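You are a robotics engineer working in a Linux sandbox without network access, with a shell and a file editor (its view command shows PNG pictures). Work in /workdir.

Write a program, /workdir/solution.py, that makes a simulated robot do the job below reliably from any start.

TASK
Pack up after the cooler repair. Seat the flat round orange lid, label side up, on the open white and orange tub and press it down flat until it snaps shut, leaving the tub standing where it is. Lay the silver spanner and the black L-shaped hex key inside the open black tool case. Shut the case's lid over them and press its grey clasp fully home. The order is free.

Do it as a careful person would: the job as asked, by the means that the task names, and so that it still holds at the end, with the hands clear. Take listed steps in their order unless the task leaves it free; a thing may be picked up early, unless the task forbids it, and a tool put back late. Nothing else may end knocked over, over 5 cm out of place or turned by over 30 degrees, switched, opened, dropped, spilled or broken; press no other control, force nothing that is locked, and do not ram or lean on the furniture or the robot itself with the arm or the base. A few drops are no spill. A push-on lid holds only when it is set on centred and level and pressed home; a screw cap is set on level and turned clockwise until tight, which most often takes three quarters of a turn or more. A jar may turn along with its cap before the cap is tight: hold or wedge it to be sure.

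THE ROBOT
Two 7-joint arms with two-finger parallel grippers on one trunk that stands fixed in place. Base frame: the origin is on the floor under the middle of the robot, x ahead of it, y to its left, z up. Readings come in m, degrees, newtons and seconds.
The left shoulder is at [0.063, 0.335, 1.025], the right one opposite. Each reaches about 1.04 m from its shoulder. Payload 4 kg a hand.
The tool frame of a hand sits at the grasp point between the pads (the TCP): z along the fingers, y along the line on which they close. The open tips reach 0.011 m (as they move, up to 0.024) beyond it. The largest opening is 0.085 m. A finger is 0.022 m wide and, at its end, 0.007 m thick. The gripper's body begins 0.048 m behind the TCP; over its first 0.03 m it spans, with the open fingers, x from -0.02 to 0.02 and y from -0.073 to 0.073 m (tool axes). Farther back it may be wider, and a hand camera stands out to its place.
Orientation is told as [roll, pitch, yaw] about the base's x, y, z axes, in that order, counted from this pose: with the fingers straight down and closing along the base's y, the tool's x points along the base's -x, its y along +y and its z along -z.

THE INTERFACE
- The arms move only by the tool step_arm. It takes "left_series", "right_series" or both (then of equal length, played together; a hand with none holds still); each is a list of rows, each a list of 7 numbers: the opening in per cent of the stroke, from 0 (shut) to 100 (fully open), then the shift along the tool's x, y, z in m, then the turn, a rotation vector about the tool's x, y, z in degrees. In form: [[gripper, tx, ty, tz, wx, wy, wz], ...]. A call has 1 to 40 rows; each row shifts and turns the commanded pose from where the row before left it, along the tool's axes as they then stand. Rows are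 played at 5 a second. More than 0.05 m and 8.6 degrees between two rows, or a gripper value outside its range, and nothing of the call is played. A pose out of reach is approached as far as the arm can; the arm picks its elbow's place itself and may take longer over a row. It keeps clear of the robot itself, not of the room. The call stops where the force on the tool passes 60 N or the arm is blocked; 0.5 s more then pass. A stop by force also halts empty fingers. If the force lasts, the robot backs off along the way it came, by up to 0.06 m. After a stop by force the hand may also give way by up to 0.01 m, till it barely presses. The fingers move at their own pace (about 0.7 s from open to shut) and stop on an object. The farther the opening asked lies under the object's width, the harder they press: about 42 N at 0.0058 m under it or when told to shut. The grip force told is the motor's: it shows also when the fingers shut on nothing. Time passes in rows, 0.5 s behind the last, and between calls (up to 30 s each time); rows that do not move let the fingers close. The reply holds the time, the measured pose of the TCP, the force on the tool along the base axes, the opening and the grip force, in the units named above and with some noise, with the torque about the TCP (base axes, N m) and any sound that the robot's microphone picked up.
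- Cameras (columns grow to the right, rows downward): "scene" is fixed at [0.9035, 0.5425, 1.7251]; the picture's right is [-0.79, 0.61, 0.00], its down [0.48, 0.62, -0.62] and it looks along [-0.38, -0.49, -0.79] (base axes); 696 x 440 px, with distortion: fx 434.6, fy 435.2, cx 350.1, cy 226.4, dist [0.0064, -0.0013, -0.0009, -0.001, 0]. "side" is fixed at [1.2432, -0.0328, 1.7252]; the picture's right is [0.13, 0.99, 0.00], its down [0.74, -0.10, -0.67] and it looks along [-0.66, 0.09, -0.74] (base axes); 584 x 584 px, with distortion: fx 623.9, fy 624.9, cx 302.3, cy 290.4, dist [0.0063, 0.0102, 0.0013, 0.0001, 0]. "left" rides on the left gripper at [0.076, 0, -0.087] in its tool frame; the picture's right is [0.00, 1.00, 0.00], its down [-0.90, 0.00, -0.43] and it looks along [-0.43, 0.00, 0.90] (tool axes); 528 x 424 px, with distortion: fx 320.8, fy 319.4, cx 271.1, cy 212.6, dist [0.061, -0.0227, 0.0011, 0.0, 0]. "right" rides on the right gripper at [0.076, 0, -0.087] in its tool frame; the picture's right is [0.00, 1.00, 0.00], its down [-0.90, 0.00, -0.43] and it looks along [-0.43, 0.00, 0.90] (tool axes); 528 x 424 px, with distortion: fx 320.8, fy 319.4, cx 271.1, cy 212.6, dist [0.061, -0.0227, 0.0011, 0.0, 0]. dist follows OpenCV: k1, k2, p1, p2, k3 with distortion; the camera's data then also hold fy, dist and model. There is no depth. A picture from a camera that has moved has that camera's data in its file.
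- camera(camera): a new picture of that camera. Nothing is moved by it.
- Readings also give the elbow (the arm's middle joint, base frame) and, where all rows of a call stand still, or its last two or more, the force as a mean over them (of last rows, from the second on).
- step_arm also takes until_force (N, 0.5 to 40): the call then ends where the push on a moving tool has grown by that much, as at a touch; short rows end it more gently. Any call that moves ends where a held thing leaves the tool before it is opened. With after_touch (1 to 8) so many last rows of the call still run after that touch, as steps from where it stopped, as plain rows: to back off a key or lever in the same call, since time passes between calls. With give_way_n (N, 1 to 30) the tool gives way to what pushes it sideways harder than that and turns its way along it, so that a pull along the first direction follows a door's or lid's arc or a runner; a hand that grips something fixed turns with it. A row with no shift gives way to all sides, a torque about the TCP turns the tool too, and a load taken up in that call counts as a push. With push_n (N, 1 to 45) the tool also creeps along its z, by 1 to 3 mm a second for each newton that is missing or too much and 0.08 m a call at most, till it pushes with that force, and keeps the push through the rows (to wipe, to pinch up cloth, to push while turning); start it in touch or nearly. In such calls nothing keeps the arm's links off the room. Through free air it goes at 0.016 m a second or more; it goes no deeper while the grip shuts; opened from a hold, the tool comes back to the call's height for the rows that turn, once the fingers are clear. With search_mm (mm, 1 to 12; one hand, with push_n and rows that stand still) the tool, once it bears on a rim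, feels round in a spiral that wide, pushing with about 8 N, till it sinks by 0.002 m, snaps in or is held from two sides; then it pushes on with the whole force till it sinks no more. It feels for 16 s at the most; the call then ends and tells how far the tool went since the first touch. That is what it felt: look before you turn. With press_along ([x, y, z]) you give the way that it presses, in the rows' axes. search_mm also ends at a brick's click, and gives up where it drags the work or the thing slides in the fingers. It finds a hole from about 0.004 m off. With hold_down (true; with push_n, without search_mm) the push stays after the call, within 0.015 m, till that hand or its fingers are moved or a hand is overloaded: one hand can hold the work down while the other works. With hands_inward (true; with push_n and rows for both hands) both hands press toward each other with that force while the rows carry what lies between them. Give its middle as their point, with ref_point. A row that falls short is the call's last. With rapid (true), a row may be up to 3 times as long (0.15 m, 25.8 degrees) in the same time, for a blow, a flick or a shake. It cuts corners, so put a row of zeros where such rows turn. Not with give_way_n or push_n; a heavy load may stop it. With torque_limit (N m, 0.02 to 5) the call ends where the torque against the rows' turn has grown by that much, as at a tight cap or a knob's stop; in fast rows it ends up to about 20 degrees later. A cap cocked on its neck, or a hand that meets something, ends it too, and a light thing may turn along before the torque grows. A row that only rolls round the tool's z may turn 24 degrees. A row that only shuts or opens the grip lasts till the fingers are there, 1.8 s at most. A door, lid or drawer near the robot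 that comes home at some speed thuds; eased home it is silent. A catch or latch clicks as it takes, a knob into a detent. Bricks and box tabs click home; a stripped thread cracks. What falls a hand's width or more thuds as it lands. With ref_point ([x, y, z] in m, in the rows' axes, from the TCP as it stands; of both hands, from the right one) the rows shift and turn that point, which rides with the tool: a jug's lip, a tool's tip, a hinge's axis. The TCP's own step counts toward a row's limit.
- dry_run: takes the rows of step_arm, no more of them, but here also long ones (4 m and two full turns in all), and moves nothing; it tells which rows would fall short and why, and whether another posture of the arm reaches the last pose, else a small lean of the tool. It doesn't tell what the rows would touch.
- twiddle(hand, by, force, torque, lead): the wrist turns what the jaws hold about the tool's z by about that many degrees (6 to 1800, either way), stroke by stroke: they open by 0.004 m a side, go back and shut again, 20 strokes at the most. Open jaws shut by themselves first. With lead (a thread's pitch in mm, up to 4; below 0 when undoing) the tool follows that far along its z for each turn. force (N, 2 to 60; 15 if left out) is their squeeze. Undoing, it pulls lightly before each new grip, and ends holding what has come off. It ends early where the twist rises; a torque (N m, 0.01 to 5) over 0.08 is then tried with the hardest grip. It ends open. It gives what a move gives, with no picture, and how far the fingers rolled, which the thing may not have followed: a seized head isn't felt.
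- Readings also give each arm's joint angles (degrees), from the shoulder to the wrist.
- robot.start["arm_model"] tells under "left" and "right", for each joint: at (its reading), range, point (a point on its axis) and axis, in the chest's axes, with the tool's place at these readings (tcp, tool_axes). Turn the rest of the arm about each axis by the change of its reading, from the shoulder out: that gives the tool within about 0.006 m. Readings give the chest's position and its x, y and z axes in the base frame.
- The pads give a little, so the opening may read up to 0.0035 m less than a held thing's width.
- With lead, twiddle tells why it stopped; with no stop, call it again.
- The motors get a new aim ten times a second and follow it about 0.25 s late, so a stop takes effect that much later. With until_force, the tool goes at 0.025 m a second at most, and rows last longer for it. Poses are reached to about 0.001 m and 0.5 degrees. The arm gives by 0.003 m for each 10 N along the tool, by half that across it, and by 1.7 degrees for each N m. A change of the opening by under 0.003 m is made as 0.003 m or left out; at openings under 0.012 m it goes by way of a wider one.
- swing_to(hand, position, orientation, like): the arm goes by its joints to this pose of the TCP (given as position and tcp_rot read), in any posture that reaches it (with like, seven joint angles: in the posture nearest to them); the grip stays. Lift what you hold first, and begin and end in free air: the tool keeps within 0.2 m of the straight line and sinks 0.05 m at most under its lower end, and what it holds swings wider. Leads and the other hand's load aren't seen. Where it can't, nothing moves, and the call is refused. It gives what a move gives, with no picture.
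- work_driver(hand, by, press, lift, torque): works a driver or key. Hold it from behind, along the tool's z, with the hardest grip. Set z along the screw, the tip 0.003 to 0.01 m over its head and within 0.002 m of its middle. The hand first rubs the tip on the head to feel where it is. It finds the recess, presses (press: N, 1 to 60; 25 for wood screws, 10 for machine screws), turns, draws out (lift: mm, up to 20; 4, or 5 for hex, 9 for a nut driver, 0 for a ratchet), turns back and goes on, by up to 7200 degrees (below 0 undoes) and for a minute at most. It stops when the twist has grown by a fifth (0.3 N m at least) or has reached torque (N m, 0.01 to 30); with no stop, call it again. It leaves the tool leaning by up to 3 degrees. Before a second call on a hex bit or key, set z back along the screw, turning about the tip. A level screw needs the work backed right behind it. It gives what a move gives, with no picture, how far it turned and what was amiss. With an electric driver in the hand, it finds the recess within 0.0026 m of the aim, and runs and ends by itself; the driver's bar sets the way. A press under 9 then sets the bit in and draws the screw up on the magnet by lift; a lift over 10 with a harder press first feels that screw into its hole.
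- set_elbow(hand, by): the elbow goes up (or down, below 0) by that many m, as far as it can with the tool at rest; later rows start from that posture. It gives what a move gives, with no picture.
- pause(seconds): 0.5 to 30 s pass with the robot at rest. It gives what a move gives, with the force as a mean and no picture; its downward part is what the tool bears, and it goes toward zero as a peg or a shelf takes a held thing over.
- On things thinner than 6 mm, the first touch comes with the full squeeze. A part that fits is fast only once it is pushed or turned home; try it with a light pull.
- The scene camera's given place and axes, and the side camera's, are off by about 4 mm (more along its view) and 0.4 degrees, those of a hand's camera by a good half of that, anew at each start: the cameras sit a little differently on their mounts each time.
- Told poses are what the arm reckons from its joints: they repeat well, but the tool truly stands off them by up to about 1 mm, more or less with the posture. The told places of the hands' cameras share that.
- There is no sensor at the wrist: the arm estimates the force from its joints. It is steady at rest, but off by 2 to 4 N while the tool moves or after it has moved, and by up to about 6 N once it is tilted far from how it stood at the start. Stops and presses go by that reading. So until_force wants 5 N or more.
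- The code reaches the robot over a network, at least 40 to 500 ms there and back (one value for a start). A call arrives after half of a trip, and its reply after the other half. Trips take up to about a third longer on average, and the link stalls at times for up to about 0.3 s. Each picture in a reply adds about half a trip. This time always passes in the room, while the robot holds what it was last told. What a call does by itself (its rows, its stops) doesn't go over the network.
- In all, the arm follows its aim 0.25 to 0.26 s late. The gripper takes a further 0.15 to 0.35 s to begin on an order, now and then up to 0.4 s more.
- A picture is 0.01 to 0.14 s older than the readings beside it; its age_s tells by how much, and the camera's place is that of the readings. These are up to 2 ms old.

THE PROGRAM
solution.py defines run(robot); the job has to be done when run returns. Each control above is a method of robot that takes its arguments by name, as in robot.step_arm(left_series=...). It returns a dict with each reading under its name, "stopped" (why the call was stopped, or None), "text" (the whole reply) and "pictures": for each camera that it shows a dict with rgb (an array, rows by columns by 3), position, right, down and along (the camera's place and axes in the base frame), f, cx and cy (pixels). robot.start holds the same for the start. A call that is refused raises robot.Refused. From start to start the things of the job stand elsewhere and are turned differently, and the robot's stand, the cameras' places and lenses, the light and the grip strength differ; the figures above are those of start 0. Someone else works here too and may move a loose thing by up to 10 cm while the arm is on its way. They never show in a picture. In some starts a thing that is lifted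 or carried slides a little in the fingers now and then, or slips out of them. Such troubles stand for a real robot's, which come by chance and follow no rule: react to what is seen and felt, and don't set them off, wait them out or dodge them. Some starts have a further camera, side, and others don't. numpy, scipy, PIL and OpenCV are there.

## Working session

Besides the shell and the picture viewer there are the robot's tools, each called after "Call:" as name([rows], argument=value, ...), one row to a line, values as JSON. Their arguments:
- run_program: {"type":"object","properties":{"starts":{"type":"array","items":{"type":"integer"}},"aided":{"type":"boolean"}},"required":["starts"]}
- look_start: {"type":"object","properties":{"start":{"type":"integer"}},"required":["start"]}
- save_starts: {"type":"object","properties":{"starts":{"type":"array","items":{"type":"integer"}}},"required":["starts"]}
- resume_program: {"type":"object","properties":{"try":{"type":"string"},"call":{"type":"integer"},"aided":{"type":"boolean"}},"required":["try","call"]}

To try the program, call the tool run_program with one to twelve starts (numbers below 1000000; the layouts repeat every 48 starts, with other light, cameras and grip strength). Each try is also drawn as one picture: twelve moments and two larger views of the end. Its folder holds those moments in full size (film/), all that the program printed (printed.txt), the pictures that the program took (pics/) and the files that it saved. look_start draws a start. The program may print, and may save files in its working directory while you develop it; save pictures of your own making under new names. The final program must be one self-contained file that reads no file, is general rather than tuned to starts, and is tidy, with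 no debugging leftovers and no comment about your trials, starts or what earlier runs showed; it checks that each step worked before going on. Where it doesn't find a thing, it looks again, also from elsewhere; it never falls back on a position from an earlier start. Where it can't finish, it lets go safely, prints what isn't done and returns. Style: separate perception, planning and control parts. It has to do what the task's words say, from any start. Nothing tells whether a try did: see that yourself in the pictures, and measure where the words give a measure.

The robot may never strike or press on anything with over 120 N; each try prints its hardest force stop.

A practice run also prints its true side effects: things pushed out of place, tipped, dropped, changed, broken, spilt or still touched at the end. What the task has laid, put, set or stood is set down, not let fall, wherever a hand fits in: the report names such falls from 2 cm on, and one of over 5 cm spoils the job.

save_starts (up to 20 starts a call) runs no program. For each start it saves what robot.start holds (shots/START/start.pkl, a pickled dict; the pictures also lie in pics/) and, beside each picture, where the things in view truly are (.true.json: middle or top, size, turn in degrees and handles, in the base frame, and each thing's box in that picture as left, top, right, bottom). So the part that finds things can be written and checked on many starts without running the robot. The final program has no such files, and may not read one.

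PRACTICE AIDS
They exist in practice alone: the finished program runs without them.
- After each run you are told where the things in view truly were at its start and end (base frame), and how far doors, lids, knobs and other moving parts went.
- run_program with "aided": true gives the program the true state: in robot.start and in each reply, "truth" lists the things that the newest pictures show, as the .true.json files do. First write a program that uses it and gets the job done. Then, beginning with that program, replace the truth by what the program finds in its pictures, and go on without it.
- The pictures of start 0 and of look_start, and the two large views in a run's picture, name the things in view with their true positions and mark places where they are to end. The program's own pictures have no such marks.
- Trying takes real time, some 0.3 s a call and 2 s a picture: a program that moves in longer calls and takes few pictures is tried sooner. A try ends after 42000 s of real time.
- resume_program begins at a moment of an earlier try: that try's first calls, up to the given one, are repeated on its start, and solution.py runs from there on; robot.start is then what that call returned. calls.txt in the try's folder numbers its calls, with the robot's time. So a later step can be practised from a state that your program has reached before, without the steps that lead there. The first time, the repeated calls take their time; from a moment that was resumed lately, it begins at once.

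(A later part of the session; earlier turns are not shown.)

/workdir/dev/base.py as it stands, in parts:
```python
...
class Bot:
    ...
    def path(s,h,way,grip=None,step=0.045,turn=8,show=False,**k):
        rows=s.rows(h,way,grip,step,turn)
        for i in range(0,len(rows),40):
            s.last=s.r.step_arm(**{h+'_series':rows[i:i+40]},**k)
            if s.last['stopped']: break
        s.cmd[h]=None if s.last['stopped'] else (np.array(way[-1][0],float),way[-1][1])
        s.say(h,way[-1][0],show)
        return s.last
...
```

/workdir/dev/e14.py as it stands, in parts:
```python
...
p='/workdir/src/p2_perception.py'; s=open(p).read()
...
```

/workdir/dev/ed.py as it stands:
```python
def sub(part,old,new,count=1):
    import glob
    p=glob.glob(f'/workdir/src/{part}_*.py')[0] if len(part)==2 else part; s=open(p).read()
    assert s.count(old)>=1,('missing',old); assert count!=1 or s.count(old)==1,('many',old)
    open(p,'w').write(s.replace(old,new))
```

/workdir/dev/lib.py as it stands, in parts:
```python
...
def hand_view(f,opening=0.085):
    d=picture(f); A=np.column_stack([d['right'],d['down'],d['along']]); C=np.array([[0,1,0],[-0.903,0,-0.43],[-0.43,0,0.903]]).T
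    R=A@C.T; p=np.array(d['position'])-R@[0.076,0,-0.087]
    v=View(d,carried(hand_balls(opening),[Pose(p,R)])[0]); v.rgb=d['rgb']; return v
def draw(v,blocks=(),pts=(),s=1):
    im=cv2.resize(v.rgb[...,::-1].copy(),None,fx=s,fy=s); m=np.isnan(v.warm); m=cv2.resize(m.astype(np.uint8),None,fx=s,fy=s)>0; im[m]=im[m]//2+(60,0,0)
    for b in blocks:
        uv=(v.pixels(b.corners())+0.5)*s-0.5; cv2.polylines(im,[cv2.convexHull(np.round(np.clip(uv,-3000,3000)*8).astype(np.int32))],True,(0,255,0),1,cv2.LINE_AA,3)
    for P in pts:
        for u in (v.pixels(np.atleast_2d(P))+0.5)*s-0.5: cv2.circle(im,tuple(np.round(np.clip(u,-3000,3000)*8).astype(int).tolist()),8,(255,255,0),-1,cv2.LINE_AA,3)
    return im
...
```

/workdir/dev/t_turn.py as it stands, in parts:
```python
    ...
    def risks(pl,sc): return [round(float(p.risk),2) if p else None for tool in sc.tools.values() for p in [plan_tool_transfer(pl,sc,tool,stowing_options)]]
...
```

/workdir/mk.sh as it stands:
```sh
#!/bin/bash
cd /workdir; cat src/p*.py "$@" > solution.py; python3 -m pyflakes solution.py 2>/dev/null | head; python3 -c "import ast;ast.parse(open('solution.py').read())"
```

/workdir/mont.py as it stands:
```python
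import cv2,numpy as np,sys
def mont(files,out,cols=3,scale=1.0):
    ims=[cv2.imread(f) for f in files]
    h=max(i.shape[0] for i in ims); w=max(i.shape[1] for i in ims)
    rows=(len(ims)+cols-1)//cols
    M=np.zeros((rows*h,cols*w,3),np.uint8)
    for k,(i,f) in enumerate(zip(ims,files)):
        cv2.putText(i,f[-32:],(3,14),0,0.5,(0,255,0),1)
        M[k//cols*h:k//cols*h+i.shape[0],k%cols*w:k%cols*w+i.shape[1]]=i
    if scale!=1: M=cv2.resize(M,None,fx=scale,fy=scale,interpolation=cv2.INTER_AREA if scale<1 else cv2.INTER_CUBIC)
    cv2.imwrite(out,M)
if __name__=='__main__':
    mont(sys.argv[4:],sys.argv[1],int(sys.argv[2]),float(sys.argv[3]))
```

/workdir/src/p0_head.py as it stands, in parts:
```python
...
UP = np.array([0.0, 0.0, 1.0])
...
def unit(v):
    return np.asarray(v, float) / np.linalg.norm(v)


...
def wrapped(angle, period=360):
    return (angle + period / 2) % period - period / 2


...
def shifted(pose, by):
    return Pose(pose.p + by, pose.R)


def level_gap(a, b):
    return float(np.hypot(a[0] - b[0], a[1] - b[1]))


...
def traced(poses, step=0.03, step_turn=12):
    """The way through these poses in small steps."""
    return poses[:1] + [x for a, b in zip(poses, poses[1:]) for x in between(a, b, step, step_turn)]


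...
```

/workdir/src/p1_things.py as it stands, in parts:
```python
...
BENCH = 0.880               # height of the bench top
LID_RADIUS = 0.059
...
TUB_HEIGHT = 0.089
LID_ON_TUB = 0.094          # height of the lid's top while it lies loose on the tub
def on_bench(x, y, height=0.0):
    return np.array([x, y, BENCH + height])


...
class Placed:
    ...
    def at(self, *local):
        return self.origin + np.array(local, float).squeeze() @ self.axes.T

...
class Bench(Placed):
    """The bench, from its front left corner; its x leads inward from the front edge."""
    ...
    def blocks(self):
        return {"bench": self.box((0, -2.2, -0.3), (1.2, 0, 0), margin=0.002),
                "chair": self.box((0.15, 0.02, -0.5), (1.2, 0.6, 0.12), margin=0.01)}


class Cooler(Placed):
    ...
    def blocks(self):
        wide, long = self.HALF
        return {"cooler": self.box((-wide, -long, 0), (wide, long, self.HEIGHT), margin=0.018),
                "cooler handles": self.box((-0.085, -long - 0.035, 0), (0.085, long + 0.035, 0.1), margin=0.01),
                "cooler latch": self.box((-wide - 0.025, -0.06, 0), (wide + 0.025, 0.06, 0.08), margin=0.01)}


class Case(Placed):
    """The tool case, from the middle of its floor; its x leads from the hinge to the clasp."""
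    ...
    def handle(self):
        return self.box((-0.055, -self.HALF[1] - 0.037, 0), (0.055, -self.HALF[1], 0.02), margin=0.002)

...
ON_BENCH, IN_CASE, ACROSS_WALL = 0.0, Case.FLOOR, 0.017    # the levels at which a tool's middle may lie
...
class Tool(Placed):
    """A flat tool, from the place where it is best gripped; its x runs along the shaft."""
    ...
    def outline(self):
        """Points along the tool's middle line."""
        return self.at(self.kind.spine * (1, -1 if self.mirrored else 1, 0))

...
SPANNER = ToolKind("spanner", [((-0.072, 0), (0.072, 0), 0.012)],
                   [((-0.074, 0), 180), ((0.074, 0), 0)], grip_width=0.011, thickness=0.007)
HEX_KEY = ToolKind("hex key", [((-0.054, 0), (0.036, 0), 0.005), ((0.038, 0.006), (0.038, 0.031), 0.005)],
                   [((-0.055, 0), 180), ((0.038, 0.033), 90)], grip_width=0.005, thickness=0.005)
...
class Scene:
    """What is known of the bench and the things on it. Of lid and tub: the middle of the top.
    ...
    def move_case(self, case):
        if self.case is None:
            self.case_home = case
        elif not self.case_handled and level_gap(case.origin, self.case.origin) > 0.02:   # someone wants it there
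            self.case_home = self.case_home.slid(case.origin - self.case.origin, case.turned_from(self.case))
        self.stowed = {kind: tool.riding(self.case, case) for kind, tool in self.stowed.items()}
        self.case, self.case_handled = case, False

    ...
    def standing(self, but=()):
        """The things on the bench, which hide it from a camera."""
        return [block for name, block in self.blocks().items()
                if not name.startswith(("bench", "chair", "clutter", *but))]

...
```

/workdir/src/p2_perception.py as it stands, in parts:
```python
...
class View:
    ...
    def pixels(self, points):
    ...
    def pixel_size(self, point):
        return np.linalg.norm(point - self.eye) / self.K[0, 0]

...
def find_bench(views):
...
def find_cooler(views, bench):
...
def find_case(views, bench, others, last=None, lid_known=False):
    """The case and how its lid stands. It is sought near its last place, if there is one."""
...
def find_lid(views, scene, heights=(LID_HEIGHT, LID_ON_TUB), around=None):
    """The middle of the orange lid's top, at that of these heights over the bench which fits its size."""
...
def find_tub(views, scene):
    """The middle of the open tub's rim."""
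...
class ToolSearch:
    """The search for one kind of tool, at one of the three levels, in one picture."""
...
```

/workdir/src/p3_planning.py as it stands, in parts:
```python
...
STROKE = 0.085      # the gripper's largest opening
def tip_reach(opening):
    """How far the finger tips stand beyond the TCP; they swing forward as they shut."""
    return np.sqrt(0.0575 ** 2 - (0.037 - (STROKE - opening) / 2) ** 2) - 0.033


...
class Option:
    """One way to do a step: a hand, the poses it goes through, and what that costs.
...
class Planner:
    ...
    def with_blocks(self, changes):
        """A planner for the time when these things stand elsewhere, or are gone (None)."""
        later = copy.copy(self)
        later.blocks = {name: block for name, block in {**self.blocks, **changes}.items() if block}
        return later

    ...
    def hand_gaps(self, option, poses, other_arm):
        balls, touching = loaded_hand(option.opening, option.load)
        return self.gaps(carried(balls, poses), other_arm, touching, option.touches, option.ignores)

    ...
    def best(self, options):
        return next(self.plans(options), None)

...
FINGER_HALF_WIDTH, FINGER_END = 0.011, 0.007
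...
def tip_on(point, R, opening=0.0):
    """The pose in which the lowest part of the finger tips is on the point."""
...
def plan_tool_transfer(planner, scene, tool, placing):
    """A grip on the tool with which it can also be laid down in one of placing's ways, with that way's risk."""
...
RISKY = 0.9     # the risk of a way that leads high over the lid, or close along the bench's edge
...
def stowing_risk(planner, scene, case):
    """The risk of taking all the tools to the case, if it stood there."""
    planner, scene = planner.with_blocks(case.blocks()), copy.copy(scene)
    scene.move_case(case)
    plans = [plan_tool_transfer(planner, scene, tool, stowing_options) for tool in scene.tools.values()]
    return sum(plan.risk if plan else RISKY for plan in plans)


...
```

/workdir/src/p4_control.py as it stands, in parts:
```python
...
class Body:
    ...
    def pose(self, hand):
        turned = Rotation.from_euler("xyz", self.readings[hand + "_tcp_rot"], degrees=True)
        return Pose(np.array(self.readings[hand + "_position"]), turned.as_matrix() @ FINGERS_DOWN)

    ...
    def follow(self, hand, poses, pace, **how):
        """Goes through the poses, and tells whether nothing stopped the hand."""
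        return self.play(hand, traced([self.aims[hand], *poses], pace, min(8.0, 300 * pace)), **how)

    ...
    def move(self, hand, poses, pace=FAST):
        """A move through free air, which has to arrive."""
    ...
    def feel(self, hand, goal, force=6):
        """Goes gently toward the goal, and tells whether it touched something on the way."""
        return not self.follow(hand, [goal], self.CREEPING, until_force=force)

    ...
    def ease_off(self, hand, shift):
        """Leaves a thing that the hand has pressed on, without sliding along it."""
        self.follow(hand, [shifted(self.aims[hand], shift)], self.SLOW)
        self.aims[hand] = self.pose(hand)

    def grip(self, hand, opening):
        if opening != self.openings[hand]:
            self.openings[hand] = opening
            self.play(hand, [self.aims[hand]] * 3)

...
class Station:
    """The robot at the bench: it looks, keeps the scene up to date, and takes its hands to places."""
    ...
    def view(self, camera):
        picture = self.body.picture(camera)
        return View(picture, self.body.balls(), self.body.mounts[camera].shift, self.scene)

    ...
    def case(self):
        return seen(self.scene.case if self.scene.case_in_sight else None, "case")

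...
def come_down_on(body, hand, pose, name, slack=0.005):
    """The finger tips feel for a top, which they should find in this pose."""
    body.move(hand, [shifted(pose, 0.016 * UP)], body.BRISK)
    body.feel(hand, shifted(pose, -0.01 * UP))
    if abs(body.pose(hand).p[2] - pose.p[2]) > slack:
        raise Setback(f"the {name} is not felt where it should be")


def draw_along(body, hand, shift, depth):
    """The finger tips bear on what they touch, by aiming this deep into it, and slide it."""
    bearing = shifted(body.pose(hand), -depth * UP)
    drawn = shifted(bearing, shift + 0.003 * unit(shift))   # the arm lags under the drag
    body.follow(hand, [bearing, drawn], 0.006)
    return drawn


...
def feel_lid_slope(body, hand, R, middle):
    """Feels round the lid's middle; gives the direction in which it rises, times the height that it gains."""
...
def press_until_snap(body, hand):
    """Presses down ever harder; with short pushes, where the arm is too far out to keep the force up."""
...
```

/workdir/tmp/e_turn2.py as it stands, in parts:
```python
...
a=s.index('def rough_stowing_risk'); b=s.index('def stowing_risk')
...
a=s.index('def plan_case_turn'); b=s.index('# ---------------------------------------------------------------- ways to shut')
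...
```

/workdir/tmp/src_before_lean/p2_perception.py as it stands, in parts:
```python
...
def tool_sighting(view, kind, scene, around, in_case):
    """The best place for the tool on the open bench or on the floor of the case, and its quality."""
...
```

```bash
cd /workdir && cat dev/t_turn.py dev/ed.py; nproc; PYTHONPATH=. python3 - <<'E'
from dev.ed import sub
sub('p3','''                gaps = self.hand_gaps(option, traced(option.poses), others[option.hand])
                if option.begun:    # what is too near already only must not come nearer
                    gaps += np.maximum(0.004 - gaps[:, :1], 0)
''','''                way = traced(option.poses)
                gaps = self.hand_gaps(option, way, others[option.hand])
                if option.begun:    # on the first stretch, what is near already only must not come nearer
                    first = np.linalg.norm([pose.p - way[0].p for pose in way], axis=1) < 0.08
                    gaps[first & (gaps > gaps[:, :1] - 0.004)] = self.ENOUGH_ROOM
''')
sub('p3','''        starts = [a.p] + [case.at(Case.HINGE[0] - 0.12, y, a.p[2] - BENCH) for y in (-0.06, 0.06)]
''','''        behind = itertools.product(Case.HINGE[0] - np.array([0.12, 0.17]), (-0.06, 0.06), [a.p[2] - BENCH])
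        starts = [a.p, *case.at(list(behind))]
''')
E
python3 tmp/t_300.py | tail -34
```

```text
exec(open('/workdir/dev/scenes48.py').read())
import time
for n in [int(a) for a in sys.argv[1:]]:
    sc=scene48(n); sc.case_home=sc.case; sc.case_turns=0; pl=Planner(arms,sc,Q); case=sc.case; t=time.time()
    def risks(pl,sc): return [round(float(p.risk),2) if p else None for tool in sc.tools.values() for p in [plan_tool_transfer(pl,sc,tool,stowing_options)]]
    r=risks(pl,sc); o=f'{n} yaw {wrapped(case.yaw):.0f} risks {r} {time.time()-t:.0f}s complete {sc.is_complete()}'
    if any(x and x>RISKY for x in r):
        t=time.time(); g=plan_case_turn(pl,sc); o+=f' plan {time.time()-t:.0f}s'
        if g:
            p=pl.best(case_turning_options(case,g)); s2=copy.copy(sc); s2.move_case(g); p2=Planner(arms,s2,Q)
            o+=f' -> spin {g.turned_from(case):.0f} shift {((g.origin-case.origin)@sc.bench.axes)[:2].round(2)} room {sc.room_to_slide(g).min():.3f} {p.hand} {p.astride} {p.cost:.1f} risks {risks(p2,s2)} back {bool(p2.best(case_turning_options(g,case)))}'
    print(o,flush=True)
def sub(part,old,new,count=1):
    import glob
    p=glob.glob(f'/workdir/src/{part}_*.py')[0] if len(part)==2 else part; s=open(p).read()
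    assert s.count(old)>=1,('missing',old); assert count!=1 or s.count(old)==1,('many',old)
    open(p,'w').write(s.replace(old,new))
2
[ 0.57782848 -0.16985474  0.95570648]
2.9425836200647866 1.6328533529912597
   [ 0.578 -0.17   0.956] [ 0.04  0.47 -0.88]
   [ 0.578 -0.17   0.956] [ 0.04  0.47 -0.88]
   [ 0.575 -0.264  0.956] [ 0.09  0.46 -0.88]
   [ 0.575 -0.264  1.173] [ 0.18  0.43 -0.88]
   [0.591 0.019 1.173] [ 0.29  0.37 -0.88]
   [0.591 0.019 0.956] [ 0.36  0.3  -0.88]
   [0.591 0.019 0.912] [ 0.36  0.3  -0.88]
   [0.591 0.019 0.956] [ 0.36  0.3  -0.88]
   [ 0.562 -0.005  1.026] [ 0.36  0.3  -0.88]
{'arm': np.float64(0.296), 'clutter 0': np.float64(0.302), 'clutter 1': np.float64(0.486), 'bench': np.float64(0.035), 'chair': np.float64(0.491), 'cooler': np.float64(0.146), 'cooler handles': np.float64(0.231), 'cooler latch': np.float64(0.212), 'case': np.float64(0.009), 'case handle': np.float64(0.064), 'clasp': np.float64(0.065), 'case lid': np.float64(-0.011), 'tub': np.float64(0.097), 'lid': np.float64(0.123), 'pole': np.float64(0.405), 'platform': np.float64(0.352), 'left shoulder': np.float64(0.474), 'right shoulder': np.float64(0.386)}
3.0050526664148967 1.6964340564895162
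   [ 0.578 -0.17   0.956] [ 0.04  0.47 -0.88]
   [ 0.511 -0.191  0.956] [ 0.04  0.47 -0.88]
   [ 0.575 -0.264  0.956] [ 0.09  0.46 -0.88]
   [ 0.575 -0.264  1.173] [ 0.18  0.43 -0.88]
   [0.591 0.019 1.173] [ 0.29  0.37 -0.88]
   [0.591 0.019 0.956] [ 0.36  0.3  -0.88]
   [0.591 0.019 0.912] [ 0.36  0.3  -0.88]
   [0.591 0.019 0.956] [ 0.36  0.3  -0.88]
   [ 0.562 -0.005  1.026] [ 0.36  0.3  -0.88]
{'arm': np.float64(0.296), 'clutter 0': np.float64(0.302), 'clutter 1': np.float64(0.486), 'bench': np.float64(0.035), 'chair': np.float64(0.491), 'cooler': np.float64(0.146), 'cooler handles': np.float64(0.231), 'cooler latch': np.float64(0.212), 'case': np.float64(0.009), 'case handle': np.float64(0.064), 'clasp': np.float64(0.065), 'case lid': np.float64(-0.011), 'tub': np.float64(0.097), 'lid': np.float64(0.123), 'pole': np.float64(0.405), 'platform': np.float64(0.352), 'left shoulder': np.float64(0.474), 'right shoulder': np.float64(0.332)}
3.0808855567345153 1.7727726432683069
   [ 0.578 -0.17   0.956] [ 0.04  0.47 -0.88]
   [ 0.578 -0.17   0.956] [ 0.04  0.47 -0.88]
   [ 0.578 -0.17   0.956] [ 0.04  0.47 -0.88]
   [ 0.567 -0.285  1.173] [ 0.16  0.44 -0.88]
   [0.591 0.019 1.173] [ 0.29  0.37 -0.88]
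   [0.591 0.019 0.956] [ 0.36  0.3  -0.88]
   [0.591 0.019 0.912] [ 0.36  0.3  -0.88]
   [0.591 0.019 0.956] [ 0.36  0.3  -0.88]
   [ 0.562 -0.005  1.026] [ 0.36  0.3  -0.88]
{'arm': np.float64(0.296), 'clutter 0': np.float64(0.302), 'clutter 1': np.float64(0.551), 'bench': np.float64(0.035), 'chair': np.float64(0.491), 'cooler': np.float64(0.146), 'cooler handles': np.float64(0.231), 'cooler latch': np.float64(0.243), 'case': np.float64(0.009), 'case handle': np.float64(0.064), 'clasp': np.float64(0.065), 'case lid': np.float64(-0.011), 'tub': np.float64(0.097), 'lid': np.float64(0.123), 'pole': np.float64(0.405), 'platform': np.float64(0.352), 'left shoulder': np.float64(0.474), 'right shoulder': np.float64(0.394)}
```

```bash
cd /workdir && PYTHONPATH=. python3 - <<'E'
from dev.ed import sub
sub('p3','''def stowing_risk(planner, scene, case):
    """The risk of taking all the tools to the case, if it stood there."""
    planner, scene = planner.with_blocks(case.blocks()), copy.copy(scene)
    scene.move_case(case)
    plans = [plan_tool_transfer(planner, scene, tool, stowing_options) for tool in scene.tools.values()]
    return sum(plan.risk if plan else RISKY for plan in plans)


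def likely_turn(planner, scene, spin):''','''def stowing_risks(planner, scene, tools, case):
    """The risks of taking these tools straight to the case, if it stood there; endless where there is no way."""
    planner, scene = planner.with_blocks(case.blocks()), copy.copy(scene)
    scene.move_case(case)
    plans = [plan_tool_transfer(planner, scene, tool, stowing_options) for tool in tools]
    return np.array([plan.risk if plan else np.inf for plan in plans])


def likely_turn(planner, scene, tools, spin):''')
sub('p3','''for tool in scene.tools.values())
            guesses.append''','''for tool in tools)
            guesses.append''')
sub('p3','''    guesses = filter(None, (likely_turn(planner, scene, spin) for spin in range(-75, 76, 25)))
    found = [(stowing_risk(planner, scene, scene.case) - 0.2, None)]
''','''    risks = stowing_risks(planner, scene, scene.tools.values(), scene.case)
    tools = list(itertools.compress(scene.tools.values(), np.isfinite(risks)))
    guesses = filter(None, (likely_turn(planner, scene, tools, spin) for spin in range(-75, 76, 25)))
    found = [(risks[np.isfinite(risks)].sum() - 0.2, None)]
''')
sub('p3','''effort + stowing_risk(planner, scene, there), there''','''effort + stowing_risks(planner, scene, tools, there).sum(), there''')
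E
(timeout 560 python3 dev/t_turn.py 3 5 11 12 19 > tmp/o1.txt 2>&1 &  timeout 560 python3 dev/t_turn.py 22 32 40 42 45 > tmp/o2.txt 2>&1; wait); cat tmp/o1.txt tmp/o2.txt
```

```text
3 yaw 80 risks [1.48, 1.6] 12s complete True plan 24s -> spin -75 shift [0. 0.] room 0.057 left (0.02, 0, 1) 0.2 risks [0.21, 0.26] back True
5 yaw 96 risks [1.12, 1.05] 14s complete True plan 27s
11 yaw 70 risks [1.47, 1.96] 14s complete True plan 36s -> spin 0 shift [ 0.  -0.1] room 0.062 left (0.02, 0, 1) 0.2 risks [0.4, 0.5] back True
12 yaw 89 risks [1.73] 6s complete False plan 12s -> spin 50 shift [ 0.05 -0.1 ] room 0.020 right (0.02, 0, 1) 0.4 risks [0.45] back True
19 yaw 141 risks [1.51, None] 6s complete True plan 11s -> spin 50 shift [0. 0.] room 0.043 right (0.05, 0, 1) 0.4 risks [0.37, None] back True
22 yaw 73 risks [1.26, 1.03] 22s complete True plan 21s
32 yaw -3 risks [1.99, 1.3] 14s complete True plan 15s
40 yaw 110 risks [1.41, 1.25] 12s complete True plan 22s -> spin 75 shift [ 0.  -0.1] room 0.025 right (0.02, 0, 1) 0.5 risks [0.45, 0.13] back True
42 yaw 103 risks [1.19, 1.42] 9s complete True plan 11s
45 yaw 93 risks [1.47, 1.32] 35s complete True plan 50s -> spin 75 shift [ 0.   -0.05] room 0.032 right (0.02, 0, 1) 0.5 risks [0.34, 0.49] back True
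```

```bash
cd /workdir && PYTHONPATH=. python3 - <<'E'
from dev.ed import sub
sub('p3','''def plan_watching(''','''def plan_lid_push(planner, hand, now, middle, way):
    """From the hand's present pose: the shut tips come down beside the loose lid and push it to the middle."""
    rim = on_bench(*middle[:2], TUB_HEIGHT - 0.002) - (LID_RADIUS - 0.002) * way
    on_rim = tip_on(rim, now.R)
    tips = np.array(list(itertools.product(np.linspace(-1, 1, 9) * FINGER_HALF_WIDTH, np.linspace(-1, 1, 9) * FINGER_END,
                                           tip_reach(0) - np.linspace(0, 0.012, 9)))) @ now.R.T + on_rim.p
    pushed = shifted(on_rim, -((tips[tips[:, 2] < rim[2] + 0.005] - rim) @ way).max() * way)
    beside = shifted(pushed, -0.026 * way)
    over = shifted(beside, 0.028 * UP)
    poses = [now, shifted(now, (over.p[2] - now.p[2]) * UP), over, beside, pushed]
    return planner.best([Option(0, hand, poses, touches=("lid", "tub"), begun=True)])


def plan_watching(''')
sub('p4','''def seat_lid(body, hand, R, lid, middle):
    """Draws the loose lid until it drops level into its seat.

    Off the middle, its skirt rests on the rim, and the side to which it has to go stands higher.
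    A finger tip on that side rocks it level, so that it slides without catching.
    """
    for _ in range(5):
        slope = feel_lid_slope(body, hand, R, middle)
        if np.linalg.norm(slope) < 0.0008:
            return
        come_down_on(body, hand, tip_on(lid + 0.035 * unit(slope), R), "lid", 0.009)
        draw_along(body, hand, max(level_gap(lid, middle), 0.005) * unit(slope), 0.003)
        body.ease_off(hand, 0.016 * UP)
        lid = middle
''','''def push_lid(station, hand, middle, way):
    """Pushes the loose lid to the middle by its edge, if there is room for that, and tells whether it did."""
    body = station.body
    plan = plan_lid_push(station.planner(), hand, body.aims[hand], middle, way)
    if plan:
        _, raised, over, beside, pushed = plan.poses
        body.move(hand, [raised, over], body.BRISK)
        if not body.feel(hand, beside):
            body.follow(hand, [pushed], 0.002, until_force=10)
        body.move(hand, [beside, over], body.SLOW)
    return bool(plan)


def seat_lid(station, hand, R, lid, middle):
    """Moves the loose lid until it drops level into its seat.

    Off the middle, its skirt rests on the rim, and the side to which it has to go stands higher.
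    A finger tip on that side draws it there; far off, the skirt would catch, and it is pushed instead.
    """
    body = station.body
    if level_gap(lid, middle) > 0.005 and push_lid(station, hand, middle, unit(middle - lid)):
        lid = middle
    for tried in range(6):
        slope = feel_lid_slope(body, hand, R, middle)
        if np.linalg.norm(slope) < 0.0008:
            return
        if not (tried % 2 and push_lid(station, hand, middle, unit(slope))):
            come_down_on(body, hand, tip_on(lid + 0.035 * unit(slope), R), "lid", 0.009)
            draw_along(body, hand, max(level_gap(lid, middle), 0.005) * unit(slope), 0.003)
            body.ease_off(hand, 0.016 * UP)
        lid = middle
''')
sub('p4','seat_lid(body, hand, R, lid, middle)','seat_lid(station, hand, R, lid, middle)')
E
cat > tmp/x_seat.py <<'E'


def run(robot):
    st = Station(robot); body, scene = st.body, st.scene
    hand = "left"; R = body.aims[hand].R
    scene.bench = Bench(0.38, 0.65, 0)
    tub = on_bench(0.612, 0.4075, TUB_HEIGHT); scene.tub = tub
    middle = on_bench(*tub[:2], LID_ON_TUB); hover = body.aims[hand]
    _f = feel_lid_slope
    def spy(*a):
        s = _f(*a); print("   slope", (1000 * s[:2]).round(1)); return s
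    globals()["feel_lid_slope"] = spy
    def look():
        body.move(hand, [hover]); body.grip(hand, STROKE)
        lid = find_lid([st.view(hand)], scene, [LID_ON_TUB], tub); body.grip(hand, 0)
        return lid
    lid = look(); print("start", (1000 * (lid - tub)[:2]).round(1), R[:, 2].round(2))
    scene.lid = lid
    seat_lid(st, hand, R, lid, middle)
    lid = look(); print("end", (1000 * (lid - tub)[:2]).round(1))
    come_down_on(body, hand, tip_on(middle, R), "lid", 0.008)
    press_until_snap(body, hand); print(body.sounds)
    body.ease_off(hand, 0.04 * UP)
E
./mk.sh tmp/x_seat.py
```

```text
(no output)
```

Call:
resume_program(try="080_start299", call=377)

```text
start 299: the program ran to its end; ended at 759 s after 30 calls; force stops 0; side effects: tool case was pushed out of place; hex key was let fall 4 cm into its place; picture: runs/084_start299/film.png
truly, at the start (base frame, m): hand cleaner tub middle [0.61, 0.407, 0.925], turned -170.0 degrees; spanner middle [0.597, -0.409, 0.883], turned 69.0 degrees; tool case top [0.517, 0.038, 0.884], turned 70.0 degrees; hex key middle [0.474, -0.466, 0.882], turned -157.0 degrees; tool case lid middle [0.48, -0.062, 1.01], turned to 92.1 degrees (shut 0.0, open 105.0); tool case clasp middle [0.558, 0.148, 0.889], turned to 75.0 degrees (shut 0.0, open 75.0); tool case middle [0.535, 0.035, 0.893], turned 70.0 degrees
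truly, at the end (base frame, m): hand cleaner tub middle [0.61, 0.407, 0.925], turned -170.0 degrees; spanner middle [0.538, -0.063, 0.887], turned 109.0 degrees; tool case top [0.517, -0.063, 0.884], turned 45.0 degrees; hex key middle [0.599, -0.203, 0.885], turned 153.0 degrees; tool case lid middle [0.425, -0.154, 1.006], turned to 105.0 degrees (shut 0.0, open 105.0); tool case clasp middle [0.6, 0.02, 0.889], turned to 75.0 degrees (shut 0.0, open 75.0); lid middle [0.61, 0.407, 0.968], turned -96.0 degrees; stoneware bowl middle [0.88, 0.41, 0.903], turned -90.0 degrees
truly, parts that move: tool case lid turns from 0 (shut) to 105 (open) degrees: 92.1 at the start, 92.1 to 105 on the way, 105 at the end; tool case clasp turns from 0 (shut) to 75 (open) degrees: 75 at the start, 75 to 75 on the way, 75 at the end; plain end carrying handle turns from 0 (shut) to 168 (open) degrees: -0 at the start, -0 to -0 on the way, -0 at the end
start [ 3.1 -8.6] [ 0.  0. -1.]
   slope [0.  0.1]
end [-0.6 -0.2]
['snap']
```

```bash
cd /workdir && PYTHONPATH=. python3 - <<'E'
from dev.ed import sub
sub('p4','''            body.follow(hand, [pushed], 0.002, until_force=10)
        body.move(hand, [beside, over], body.SLOW)
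''','''            body.follow(hand, [pushed], 0.002, until_force=10)
            body.move(hand, [beside], body.SLOW)
        body.move(hand, [over], body.SLOW)
''')
E
cat runs/080_start299/printed.txt; sed -n 420,665p src/p2_perception.py
```

```text
setback: the fingers met something over the spanner
setback: the right arm was stopped: stopped in row 6 (right hand): the held thing left the tool; the commanded pose is now the measured one
setback: the right arm was stopped: stopped in row 17 (right hand): the held thing left the tool; the commanded pose is now the measured one
setback: the hex key is not seen
setback: the hex key is not where it was
setback: the hex key is not seen
setback: the hex key is not where it was
setback: the hex key is not seen
setback: the hex key is not where it was
setback: the hex key is not where it was
setback: the hex key is not seen
setback: the lid is not felt where it should be
setback: the lid is not felt where it should be
setback: the lid is not felt where it should be
setback: the lid is not felt where it should be
setback: the lid is not felt where it should be
setback: the lid is not felt where it should be
setback: the lid does not lie level on the tub
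setback: the lid is not felt where it should be
setback: the lid is not seen
setback: the hex key is not seen
setback: the hex key is not where it was
setback: the hex key is not where it was
setback: the hex key is not seen
setback: the hex key is not where it was
setback: the hex key is not seen
setback: the hex key is not seen
setback: the lid is not seen
setback: no way to slide the lid
setback: the lid is not seen
setback: no way to slide the lid
setback: the lid is not seen
setback: no way to slide the lid
setback: the lid is not seen
setback: no way to slide the lid
setback: the lid is not seen
not done: the hex key is not in the case; the case is not turned back; the case is not shut and clasped; the lid is not snapped onto the tub


def find_lying_lid(view, scene):
    """The lid, near where it was last seen on the bench."""
    if scene.lid_upturned:
        return find_upturned_lid([view], scene, scene.lid)
    return find_lid([view], scene, [LID_HEIGHT], scene.lid)


def find_tub(views, scene):
    """The middle of the open tub's rim."""
    def sighting(view):
        def accept(centre):
            return (has_room(scene, centre)
                    and disc_mean(view, view.warm, centre, [0.015, 0.025, 0.035]) > 0.5
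                    and disc_mean(view, view.bright, centre, [0.015, 0.03, 0.045]) > 0.95)

        return find_circle(view, view.pale, rim_agreement, TUB_RADIUS, TUB_HEIGHT, accept)

    return best_sighting(map(sighting, views), 0.45)


def looks_unchanged(before, after, thing, hiding):
    """Whether two pictures from one place show the same where a thing stood and is not hidden."""
    change = after.thinned(after.tint - before.tint)[after.silhouette([thing]) & ~after.silhouette(hiding, 0.005)]
    change = np.abs(change[np.isfinite(change)])
    return len(change) < 25 or np.mean(change > 0.45) < 0.25    # a sliver tells nothing


def has_left(before, after, case):
    """Whether, of two pictures from one place, the later one shows wood where the open case stood."""
    lid = after.silhouette([case.lid()]) & after.silhouette([case.lid(Case.STAYS_OPEN[1])])     # it may fall back
    black = (after.silhouette([case.tray()]) | lid) & (before.thinned(before.tint) < 0.5)
    woody = (after.tint - before.tint > 0.45) & (after.warm - before.warm > 0.2)    # a shadow only tints the black
    return np.sum(after.thinned(woody)[black]) > 10 + 0.03 * np.sum(black)


def find_clutter(views, bench, known):
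    """Other grey things that stand on the bench, as low cylinders."""
    step, height = 0.005, 0.03
    grid = work_area(height, step)
    warmth = np.array([view.sample(view.without(view.warm, known, 0.015), grid) for view in views])
    grey = (np.nan_to_num(warmth).max(0) < 0.42) & np.isfinite(warmth).any(0) & bench.holds(grid - (0.03, -0.03, 0))
    labels, count = ndimage.label(ndimage.binary_opening(grey, np.ones((9, 9))))
    blocks = []
    for index in range(1, count + 1):
        (x, y), radius = cv2.minEnclosingCircle(grid[labels == index][:, :2].astype(np.float32))
        blocks.append(upright_cylinder(on_bench(x, y), radius + step, 0.05))
    return blocks


# ---------------------------------------------------------------- tools

def tool_probes(kind):
    """Triples of points (on the tool, and off it on two sides) in its own axes, with their weights."""
    triples, weights = [], []
    for a, b, width in kind.bars:
        a, b = np.array([*a, 0]), np.array([*b, 0])
        across = (width / 2 + 0.0045) * np.cross(UP, unit(b - a))
        if kind is SPANNER:
            a, b = 0.72 * a, 0.72 * b
        spots = np.linspace(a, b, int(np.linalg.norm(b - a) / 0.007) + 2)
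        triples += [(p, p + across, p - across) for p in spots]
        weights += [np.sqrt(np.linalg.norm(b - a)) / len(spots)] * len(spots)
    for place, yaw in kind.ends:
        end, out = np.array([*place, 0]), heading(yaw)
        depths = (0.019, 0.023) if kind is SPANNER else (0.003, 0.008)
        for inside, outside in zip(depths, (0.004, 0.012)):
            triples.append((end - inside * out, end + outside * out, end + outside * out))
            weights.append(0.035)
    return np.array(triples), np.array(weights) / sum(weights)


def contrast_on_bench(view, kind, scene):
    """An image of the open bench in which this kind of tool is darker than the wood."""
    warm = np.log(np.maximum(view.warm, 0) + 0.3)
    image = warm - 0.7 * np.log(view.pale + 0.1) if kind is SPANNER else warm + np.log(view.bright + 0.1)
    return np.where(view.full_size(scene.bench.holds(view.ground())), view.without(image, scene.standing()), np.nan)


def contrast_in_case(view, kind, scene):
    """The same for the floor of the case."""
    light = np.log(view.bright + 0.05)
    if kind is HEX_KEY:     # a sheen may run along its middle
        sheen = int(0.004 / view.pixel_size(scene.case.origin)) + 1
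        light = np.minimum(light, ndimage.grey_opening(np.nan_to_num(light), size=sheen))
    image = view.without(light * (-1.0 if kind is SPANNER else 2.0), scene.case.lids())
    image[~view.full_size(view.silhouette([scene.case.floor()]))] = np.nan
    if kind is HEX_KEY and np.isfinite(image).any():    # or the floor beside the spanner would pass for dark
        image = np.minimum(image, np.nanmedian(image) + 0.15)
    return image


def contrast_across_wall(view, kind, scene):
    """The same for both. Silver shows against the walls too."""
    if kind is SPANNER:
        return view.without(-1.3 * np.log(view.pale + 0.1), scene.standing(but=("case",)) + scene.case.lids())
    return np.fmax(contrast_on_bench(view, kind, scene), contrast_in_case(view, kind, scene))


CONTRASTS = {ON_BENCH: contrast_on_bench, IN_CASE: contrast_in_case, ACROSS_WALL: contrast_across_wall}


def has_tool_colour(view, kind, points):
    """Whether a bar on the wood is silver, or black, as this kind of tool is; points are its probes."""
    def ratio(image):
        values = view.sample(image, points) + 0.03
        ratios = values[:, 0] / np.maximum(values[:, 1:].mean(1), 0.01)
        return np.nanmedian(ratios) if np.isfinite(ratios).any() else np.nan

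    if kind is SPANNER:
        return ratio(view.pale) > 1.3 and ratio(view.tint) < 0.58
    return ratio(view.pale) < 1.35 and ratio(view.bright) < 0.8


def credit(view, scene, kind, level, points, yaw):
    """How far a line at this yaw through each point may be trusted: shadows run along walls and along tools."""
    if kind is SPANNER or level == ON_BENCH:
        return 1.0
    case, shaft = scene.case, points[..., None, :] + kind.spine[:BAR_POINTS:3, :1] * heading(yaw)
    if level == IN_CASE:
        doubtful = case.is_over_wall(shaft, 0.015).all(-1)
    else:
        doubtful = ~(case.is_over_wall(shaft, 0.008).any(-1) & case.crosses_wall(points, yaw))
    on_floor = view.eye + (points - view.eye) * (BENCH + IN_CASE - view.eye[2]) / (points - view.eye)[..., 2:]
    for tool in scene.stowed.values():
        if abs(wrapped(yaw - tool.yaw, 180)) < 20:
            doubtful |= np.abs((on_floor - tool.origin) @ tool.axes[:, 1]) < (0.02 if level == IN_CASE else 0.03)
    return np.where(doubtful, 0.6 * (level == IN_CASE), 1.0)


def centred_spanner(view, image, spanner):
    """The spanner on the bench, moved until its heads too meet those in the image."""
    x, y = np.meshgrid(np.linspace(-0.114, 0.114, 153), np.linspace(-0.018, 0.018, 25))
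    points, shape = np.stack([x, y, np.full_like(x, SPANNER.thickness / 2)], -1), on_spanner(x, y)

    def likeness(pose):
        values = view.sample(image, Placed(*pose).at(points))
        on, off = (values[part & np.isfinite(values)] for part in (shape, ~shape))
        if min(len(on), len(off)) < 100:
            return 0.0
        return (off.mean() - on.mean()) * np.sqrt(len(on) * len(off)) / (len(on) + len(off)) / np.nanstd(values)

    fits = []
    for yaw in (spanner.yaw, spanner.yaw + 180):
        starts = [(*spanner.at(shift, 0, 0)[:2], yaw + spin)
                  for shift in np.arange(-0.04, 0.041, 0.005) for spin in (-4, 0, 4)]
        fits.append(climb(likeness, max(starts, key=likeness), (0.002, 0.002, 2), 2))
    return Tool(SPANNER, *max(fits, key=itemgetter(1))[0])


class ToolSearch:
    """The search for one kind of tool, at one of the three levels, in one picture."""
    CELL = 0.002

    def __init__(self, view, kind, scene, level):
        self.view, self.kind, self.scene, self.level = view, kind, scene, level
        self.image, self.height = CONTRASTS[level](view, kind, scene), level + kind.thickness / 2
        self.clear = 0.5 if level == ACROSS_WALL else 0.25      # the contrast that counts as clear
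        self.triples, weights = tool_probes(kind)
        if level == ACROSS_WALL:    # the key's short leg may hang down out of sight
            weights = weights * np.where(self.triples[:, 0, 1] > 0, 0.2, 1)
        self.weights = weights / weights.sum()

    def quality(self, values, full):
        return agreement(np.minimum(values[..., 1], values[..., 2]) - values[..., 0], full) @ self.weights

    def likely_cells(self, grid, top):
        """The cells of a map from above on which the tool's middle may lie: those in narrow dark lines."""
        filled = np.nan_to_num(top, nan=np.nanmedian(top))
        groove = ndimage.grey_closing(filled, size=11) - filled
        groove[np.isnan(top) | (filled > ndimage.minimum_filter(filled, 3) + 0.1)] = 0
        if self.level == ACROSS_WALL:   # its middle may be over the wall, where nothing shows
            groove = ndimage.maximum_filter(groove, 3) + self.scene.case.is_over_wall(grid, 0.008)
            groove[~self.scene.case.is_over_wall(grid, 0.07)] = 0
        most = 9000 if self.level == ACROSS_WALL else 1500
        return np.argwhere(groove > max(0.15, np.partition(groove.ravel(), -most)[-most]))

    def rough_fits(self, around):
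        """The likeliest ways for the tool to lie, as (side, pose); side -1 is its mirror image."""
        grid = work_area(self.height, self.CELL, around)
        top = self.view.sample(self.image, grid)
        cells = [] if np.isnan(top).all() else self.likely_cells(grid, top)
        if not len(cells):
            return []
        places, fits = grid[tuple(cells.T)], []
        sides, period = ((1,), 180) if self.kind is SPANNER else ((1, -1), 360)
        for side, yaw in itertools.product(sides, range(0, period, 4)):
            offsets = np.round((self.triples * (1, side, 0)) @ yawed(yaw).T / self.CELL).astype(int)
            rows = np.clip(cells[:, 0, None, None] + offsets[..., 0], 0, top.shape[0] - 1)
            columns = np.clip(cells[:, 1, None, None] + offsets[..., 1], 0, top.shape[1] - 1)
            trust = credit(self.view, self.scene, self.kind, self.level, places, yaw)
            scores = trust * self.quality(top[rows, columns], self.clear)
            fits.append((scores.max(), side, (*places[scores.argmax(), :2], yaw)))
        return [fit[1:] for fit in sorted(fits, reverse=True)[:4]]

    def fine_fit(self, side, start):
        """The tool, moved from this start until it fits best, and its quality."""
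        view, kind, level = self.view, self.kind, self.level

        def probes(p):
            return on_bench(p[0], p[1], self.height) + (self.triples * (1, side, 0)) @ yawed(p[2]).T

        pose, _ = climb(lambda p: self.quality(view.sample(self.image, probes(p)), 1.0), start, (0.002, 0.002, 2))
        if level == ON_BENCH and not has_tool_colour(view, kind, probes(pose)):
            return None, 0.0
        place, values = on_bench(*pose[:2], self.height), view.sample(self.image, probes(pose))
        under = self.scene.case.level_at(place) if level == ACROSS_WALL else level
        trust = credit(view, self.scene, kind, level, place, pose[2])
        if level == IN_CASE:    # what lies against a wall does not show
            trust = trust / max(np.isfinite(values).all(1) @ self.weights, 0.62)
        return Tool(kind, *pose, side < 0, under), trust * self.quality(values, self.clear)

    def sighting(self, around):
        """The best place for the tool, and its quality."""
        fits = [(None, 0.0), *itertools.starmap(self.fine_fit, self.rough_fits(around))]
        tool, quality = max(fits, key=itemgetter(1))
        if tool and self.kind is SPANNER and self.level == ON_BENCH:
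            tool = centred_spanner(self.view, self.image, tool)
        return tool, quality


def find_tool(views, kind, scene, around=None, level=ON_BENCH):
    """The tool, where most of it is in sight."""
    sightings = [ToolSearch(view, kind, scene, level).sighting(around) for view in views]
    return best_sighting(sightings, 0.46 if level == ACROSS_WALL else 0.7)


def find_tool_again(view, tool, scene):
    """The tool near where it was last seen; the spanner's ends are told apart as they were then."""
    raised = scene.may_lean(tool) and scene.case.bears_shaft(tool)
    found = (raised and find_tool([view], tool.kind, scene, tool.origin, ACROSS_WALL)
             or find_tool([view], tool.kind, scene, tool.origin, tool.level))
    if found and tool.kind is SPANNER and abs(wrapped(found.yaw - tool.yaw)) > 90:
        return found.put(found.origin, 180)
    return found


def find_stray_tool(view, kind, scene, around):
    """The tool near a place, or in the case, or leaning on the case's wall."""
    case = scene.case
    flat = find_tool([view], kind, scene, around) or find_tool([view], kind, scene, case.origin, IN_CASE)
    if flat and not case.bears_shaft(flat):
        return flat
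    return find_tool([view], kind, scene, flat and flat.origin, ACROSS_WALL) or flat
```

```bash
cd /workdir && cat > dev/cams.py <<'E'
import sys,glob
d=glob.glob(f'/workdir/runs/{sys.argv[1]}')[0]; a,b=int(sys.argv[2]),int(sys.argv[3])
calls=[l.split() for l in open(d+'/calls.txt') if l[0].isdigit()]
cams=[c for c in calls if c[3]=='camera']
fs=sorted(f for f in glob.glob(d+'/pics/*.png') if '/000_' not in f)
print('; '.join(f"{c[0]} {float(c[1]):.0f}s {f.split('/')[-1][:-4]}" for c,f in zip(cams,fs) if a<=int(c[0])<=b))
E
python3 dev/cams.py 080_start299 90 300
```

```text
90 186s 1016_side; 96 196s 1017_left; 97 196s 1018_right; 98 197s 1019_left; 101 204s 1020_right; 102 204s 1024_left; 103 206s 1028_left; 104 207s 1032_left; 108 213s 1036_left; 115 226s 103_scene; 116 227s 1043_right; 122 242s 1047_right; 123 243s 104_side; 124 245s 1051_scene; 125 246s 1052_side; 130 252s 1053_left; 134 260s 1054_right; 135 261s 1055_left; 139 265s 1056_right; 143 268s 1060_left; 148 273s 1064_left; 152 278s 1068_left; 159 285s 1072_left; 164 292s 107_scene; 169 297s 1080_right; 170 297s 1085_right; 171 309s 1089_scene; 172 310s 108_side; 176 314s 1090_side; 181 330s 1091_left; 183 336s 1092_right; 184 337s 115_scene; 185 339s 116_side; 186 340s 117_right; 190 345s 120_left; 195 356s 121_right; 196 356s 122_scene; 200 361s 123_side; 204 365s 127_right; 208 369s 135_scene; 212 373s 136_side; 219 380s 143_left; 223 386s 144_right; 227 389s 145_scene; 228 390s 146_side; 229 404s 151_left; 230 404s 155_left; 234 408s 157_right; 241 437s 161_left; 244 448s 165_left; 245 448s 170_left; 246 451s 175_left; 247 451s 182_right; 251 456s 188_right; 255 464s 193_scene; 256 465s 194_side; 261 472s 195_scene; 266 477s 196_side; 270 481s 200_right; 274 485s 206_right; 281 492s 208_left; 285 499s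 209_right; 289 503s 210_scene; 290 504s 211_side; 291 513s 215_left; 292 514s 220_left; 296 518s 221_right
```

```bash
cd /workdir && sed -i "s|^fs=sorted(f for f in glob.glob(d+'/pics/\*.png') if '/000_' not in f)|fs=sorted((f for f in glob.glob(d+'/pics/*.png') if '/000_' not in f),key=lambda f:int(f.split('/')[-1].split('_')[0]))|" dev/cams.py && python3 dev/cams.py 080_start299 125 300
```

```text
125 246s 146_side; 130 252s 151_left; 134 260s 155_left; 135 261s 157_right; 139 265s 161_left; 143 268s 165_left; 148 273s 170_left; 152 278s 175_left; 159 285s 182_right; 164 292s 188_right; 169 297s 193_scene; 170 297s 194_side; 171 309s 195_scene; 172 310s 196_side; 176 314s 200_right; 181 330s 206_right; 183 336s 208_left; 184 337s 209_right; 185 339s 210_scene; 186 340s 211_side; 190 345s 215_left; 195 356s 220_left; 196 356s 221_right; 200 361s 226_left; 204 365s 230_left; 208 369s 234_left; 212 373s 238_left; 219 380s 246_right; 223 386s 250_right; 227 389s 254_scene; 228 390s 255_side; 229 404s 256_scene; 230 404s 257_side; 234 408s 261_right; 241 437s 269_right; 244 448s 272_left; 245 448s 273_right; 246 451s 274_scene; 247 451s 275_side; 251 456s 279_left; 255 464s 283_left; 256 465s 284_right; 261 472s 289_left; 266 477s 295_left; 270 481s 299_left; 274 485s 303_left; 281 492s 310_right; 285 499s 314_right; 289 503s 319_scene; 290 504s 320_side; 291 513s 321_scene; 292 514s 322_side; 296 518s 326_right
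```

```bash
cd /workdir && d=runs/080_start299/pics; python3 mont.py tmp/m.png 3 0.85 $d/208_left.png $d/209_right.png $d/215_left.png $d/261_right.png $d/269_right.png $d/279_left.png
```

```text
(no output)
```

View /workdir/tmp/m.png

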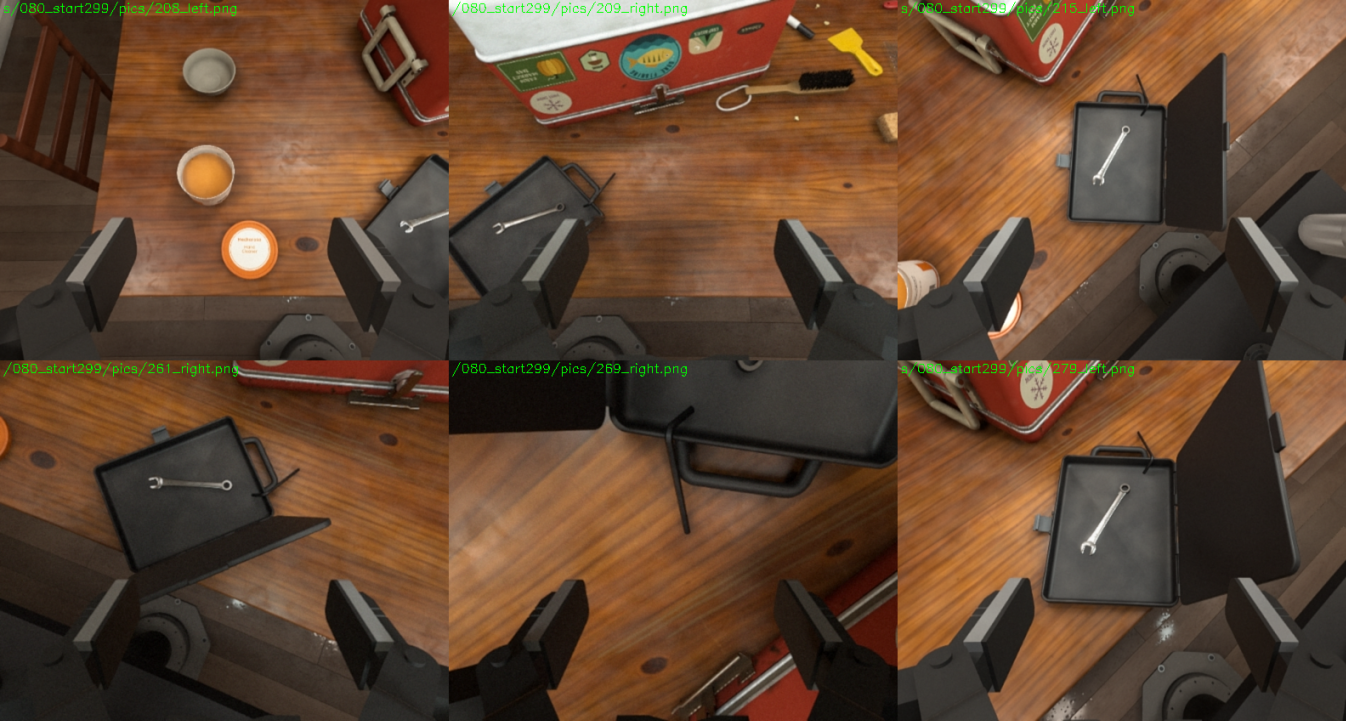

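```bash
cd /workdir && cat > tmp/t_299.py <<'E'
exec(open('/workdir/dev/scenes48.py').read())
d='/workdir/runs/080_start299/pics/'
fs=[f for f in sorted(glob.glob(d+'0*t.png')) if not os.path.basename(f).startswith('000')][:3]
V=[hand_view(f) for f in fs]; sc=Scene(); sc.bench=find_bench(V); sc.cooler=find_cooler(V,sc.bench)
sc.lid=find_lid(V,sc); sc.tub=find_tub(V,sc)
V=[hand_view(d+'208_left.png'),hand_view(d+'209_right.png'),hand_view(d+'215_left.png')]
sc.move_case(find_case(V,sc.bench,sc.standing(but=('case','clasp','tub','lid'))))
show=lambda c:c and f"{c.origin[:2].round(3)} {wrapped(c.yaw):.0f} {getattr(c,'opening','')}{getattr(c,'level','')} {getattr(c,'mirrored','')}"
print(show(sc.case)); sc.stowed={SPANNER:Tool(SPANNER,0.538,-0.063,109,level=IN_CASE)}
ims=[]
for n in '215_left 246_right 250_right 261_right 269_right 279_left'.split():
    v=hand_view(d+n+'.png'); o=n; pts=[]
    for level in (ON_BENCH,IN_CASE,ACROSS_WALL):
        t,q=tool_sighting(v,HEX_KEY,sc,on_bench(0.57,-0.19),level); o+=f' | {show(t)} q{q:.2f}'
    print(o)
    s=ToolSearch(v,HEX_KEY,sc,ACROSS_WALL); im=draw(v,[sc.case.handle()],[t.outline()+0.0195*UP] if t else [],1); im[np.isnan(s.image),0]=120
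    u=v.pixels(on_bench(0.57,-0.19)[None])[0].astype(int); r=int(0.11/v.pixel_size(on_bench(0.57,-0.19)))
    im=cv2.copyMakeBorder(im,300,300,300,300,0)[u[1]+300-r:u[1]+300+r,u[0]+300-r:u[0]+300+r]; ims.append(cv2.resize(im,(400,400),interpolation=cv2.INTER_CUBIC))
cv2.imwrite('/workdir/tmp/m.png',np.vstack([np.hstack(ims[:3]),np.hstack(ims[3:])]))
E
python3 tmp/t_299.py; sed -n 1,160p src/p2_perception.py | grep -n "def \|class " 
```

```text
[ 0.519 -0.063] 45 103.75 
215_left | None q0.00 | [ 0.538 -0.215] 19 0.004 False q0.36 | [ 0.591 -0.197] 144 0.0 True q0.39
246_right | None q0.00 | [ 0.538 -0.218] 22 0.004 False q0.36 | [ 0.564 -0.228] -90 0.0 False q0.38
250_right | None q0.00 | [ 0.598 -0.159] 16 0.004 False q0.18 | [ 0.57  -0.209] 152 0.0 False q0.26
261_right | None q0.00 | [ 0.534 -0.072] -70 0.004 False q0.30 | [ 0.58  -0.196] 143 0.0 True q0.39
269_right | None q0.00 | [ 0.53  -0.169] 87 0.004 True q0.32 | [ 0.562 -0.228] -90 0.0 False q0.39
279_left | None q0.00 | [ 0.564 -0.178] -91 0.004 False q0.39 | [ 0.586 -0.192] 145 0.0 True q0.37
3:class View:
11:    def __init__(self, picture, robot_balls=np.zeros((0, 4)), shift=np.zeros(3), scene=None):
38:    def rays_through(self, pixels):
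43:    def covered_by(self, balls):
51:    def thinned(self, image):
54:    def full_size(self, mask):
57:    def pixels(self, points):
68:    def sample(self, image, points):
73:    def pixel_size(self, point):
76:    def ground(self, height=0.0):
81:    def silhouette(self, blocks, grow=0.0):
89:    def bare_bench(self, scene):
94:    def without(self, image, blocks, grow=0.004):
99:def climb(score, start, steps, halvings=3):
117:def agreement(contrast, full):
122:def work_area(height, step, around=None, reach=0.16):
129:def peaks(scores, count, apart):
148:def find_mount(picture):
157:        def score(shift):
```

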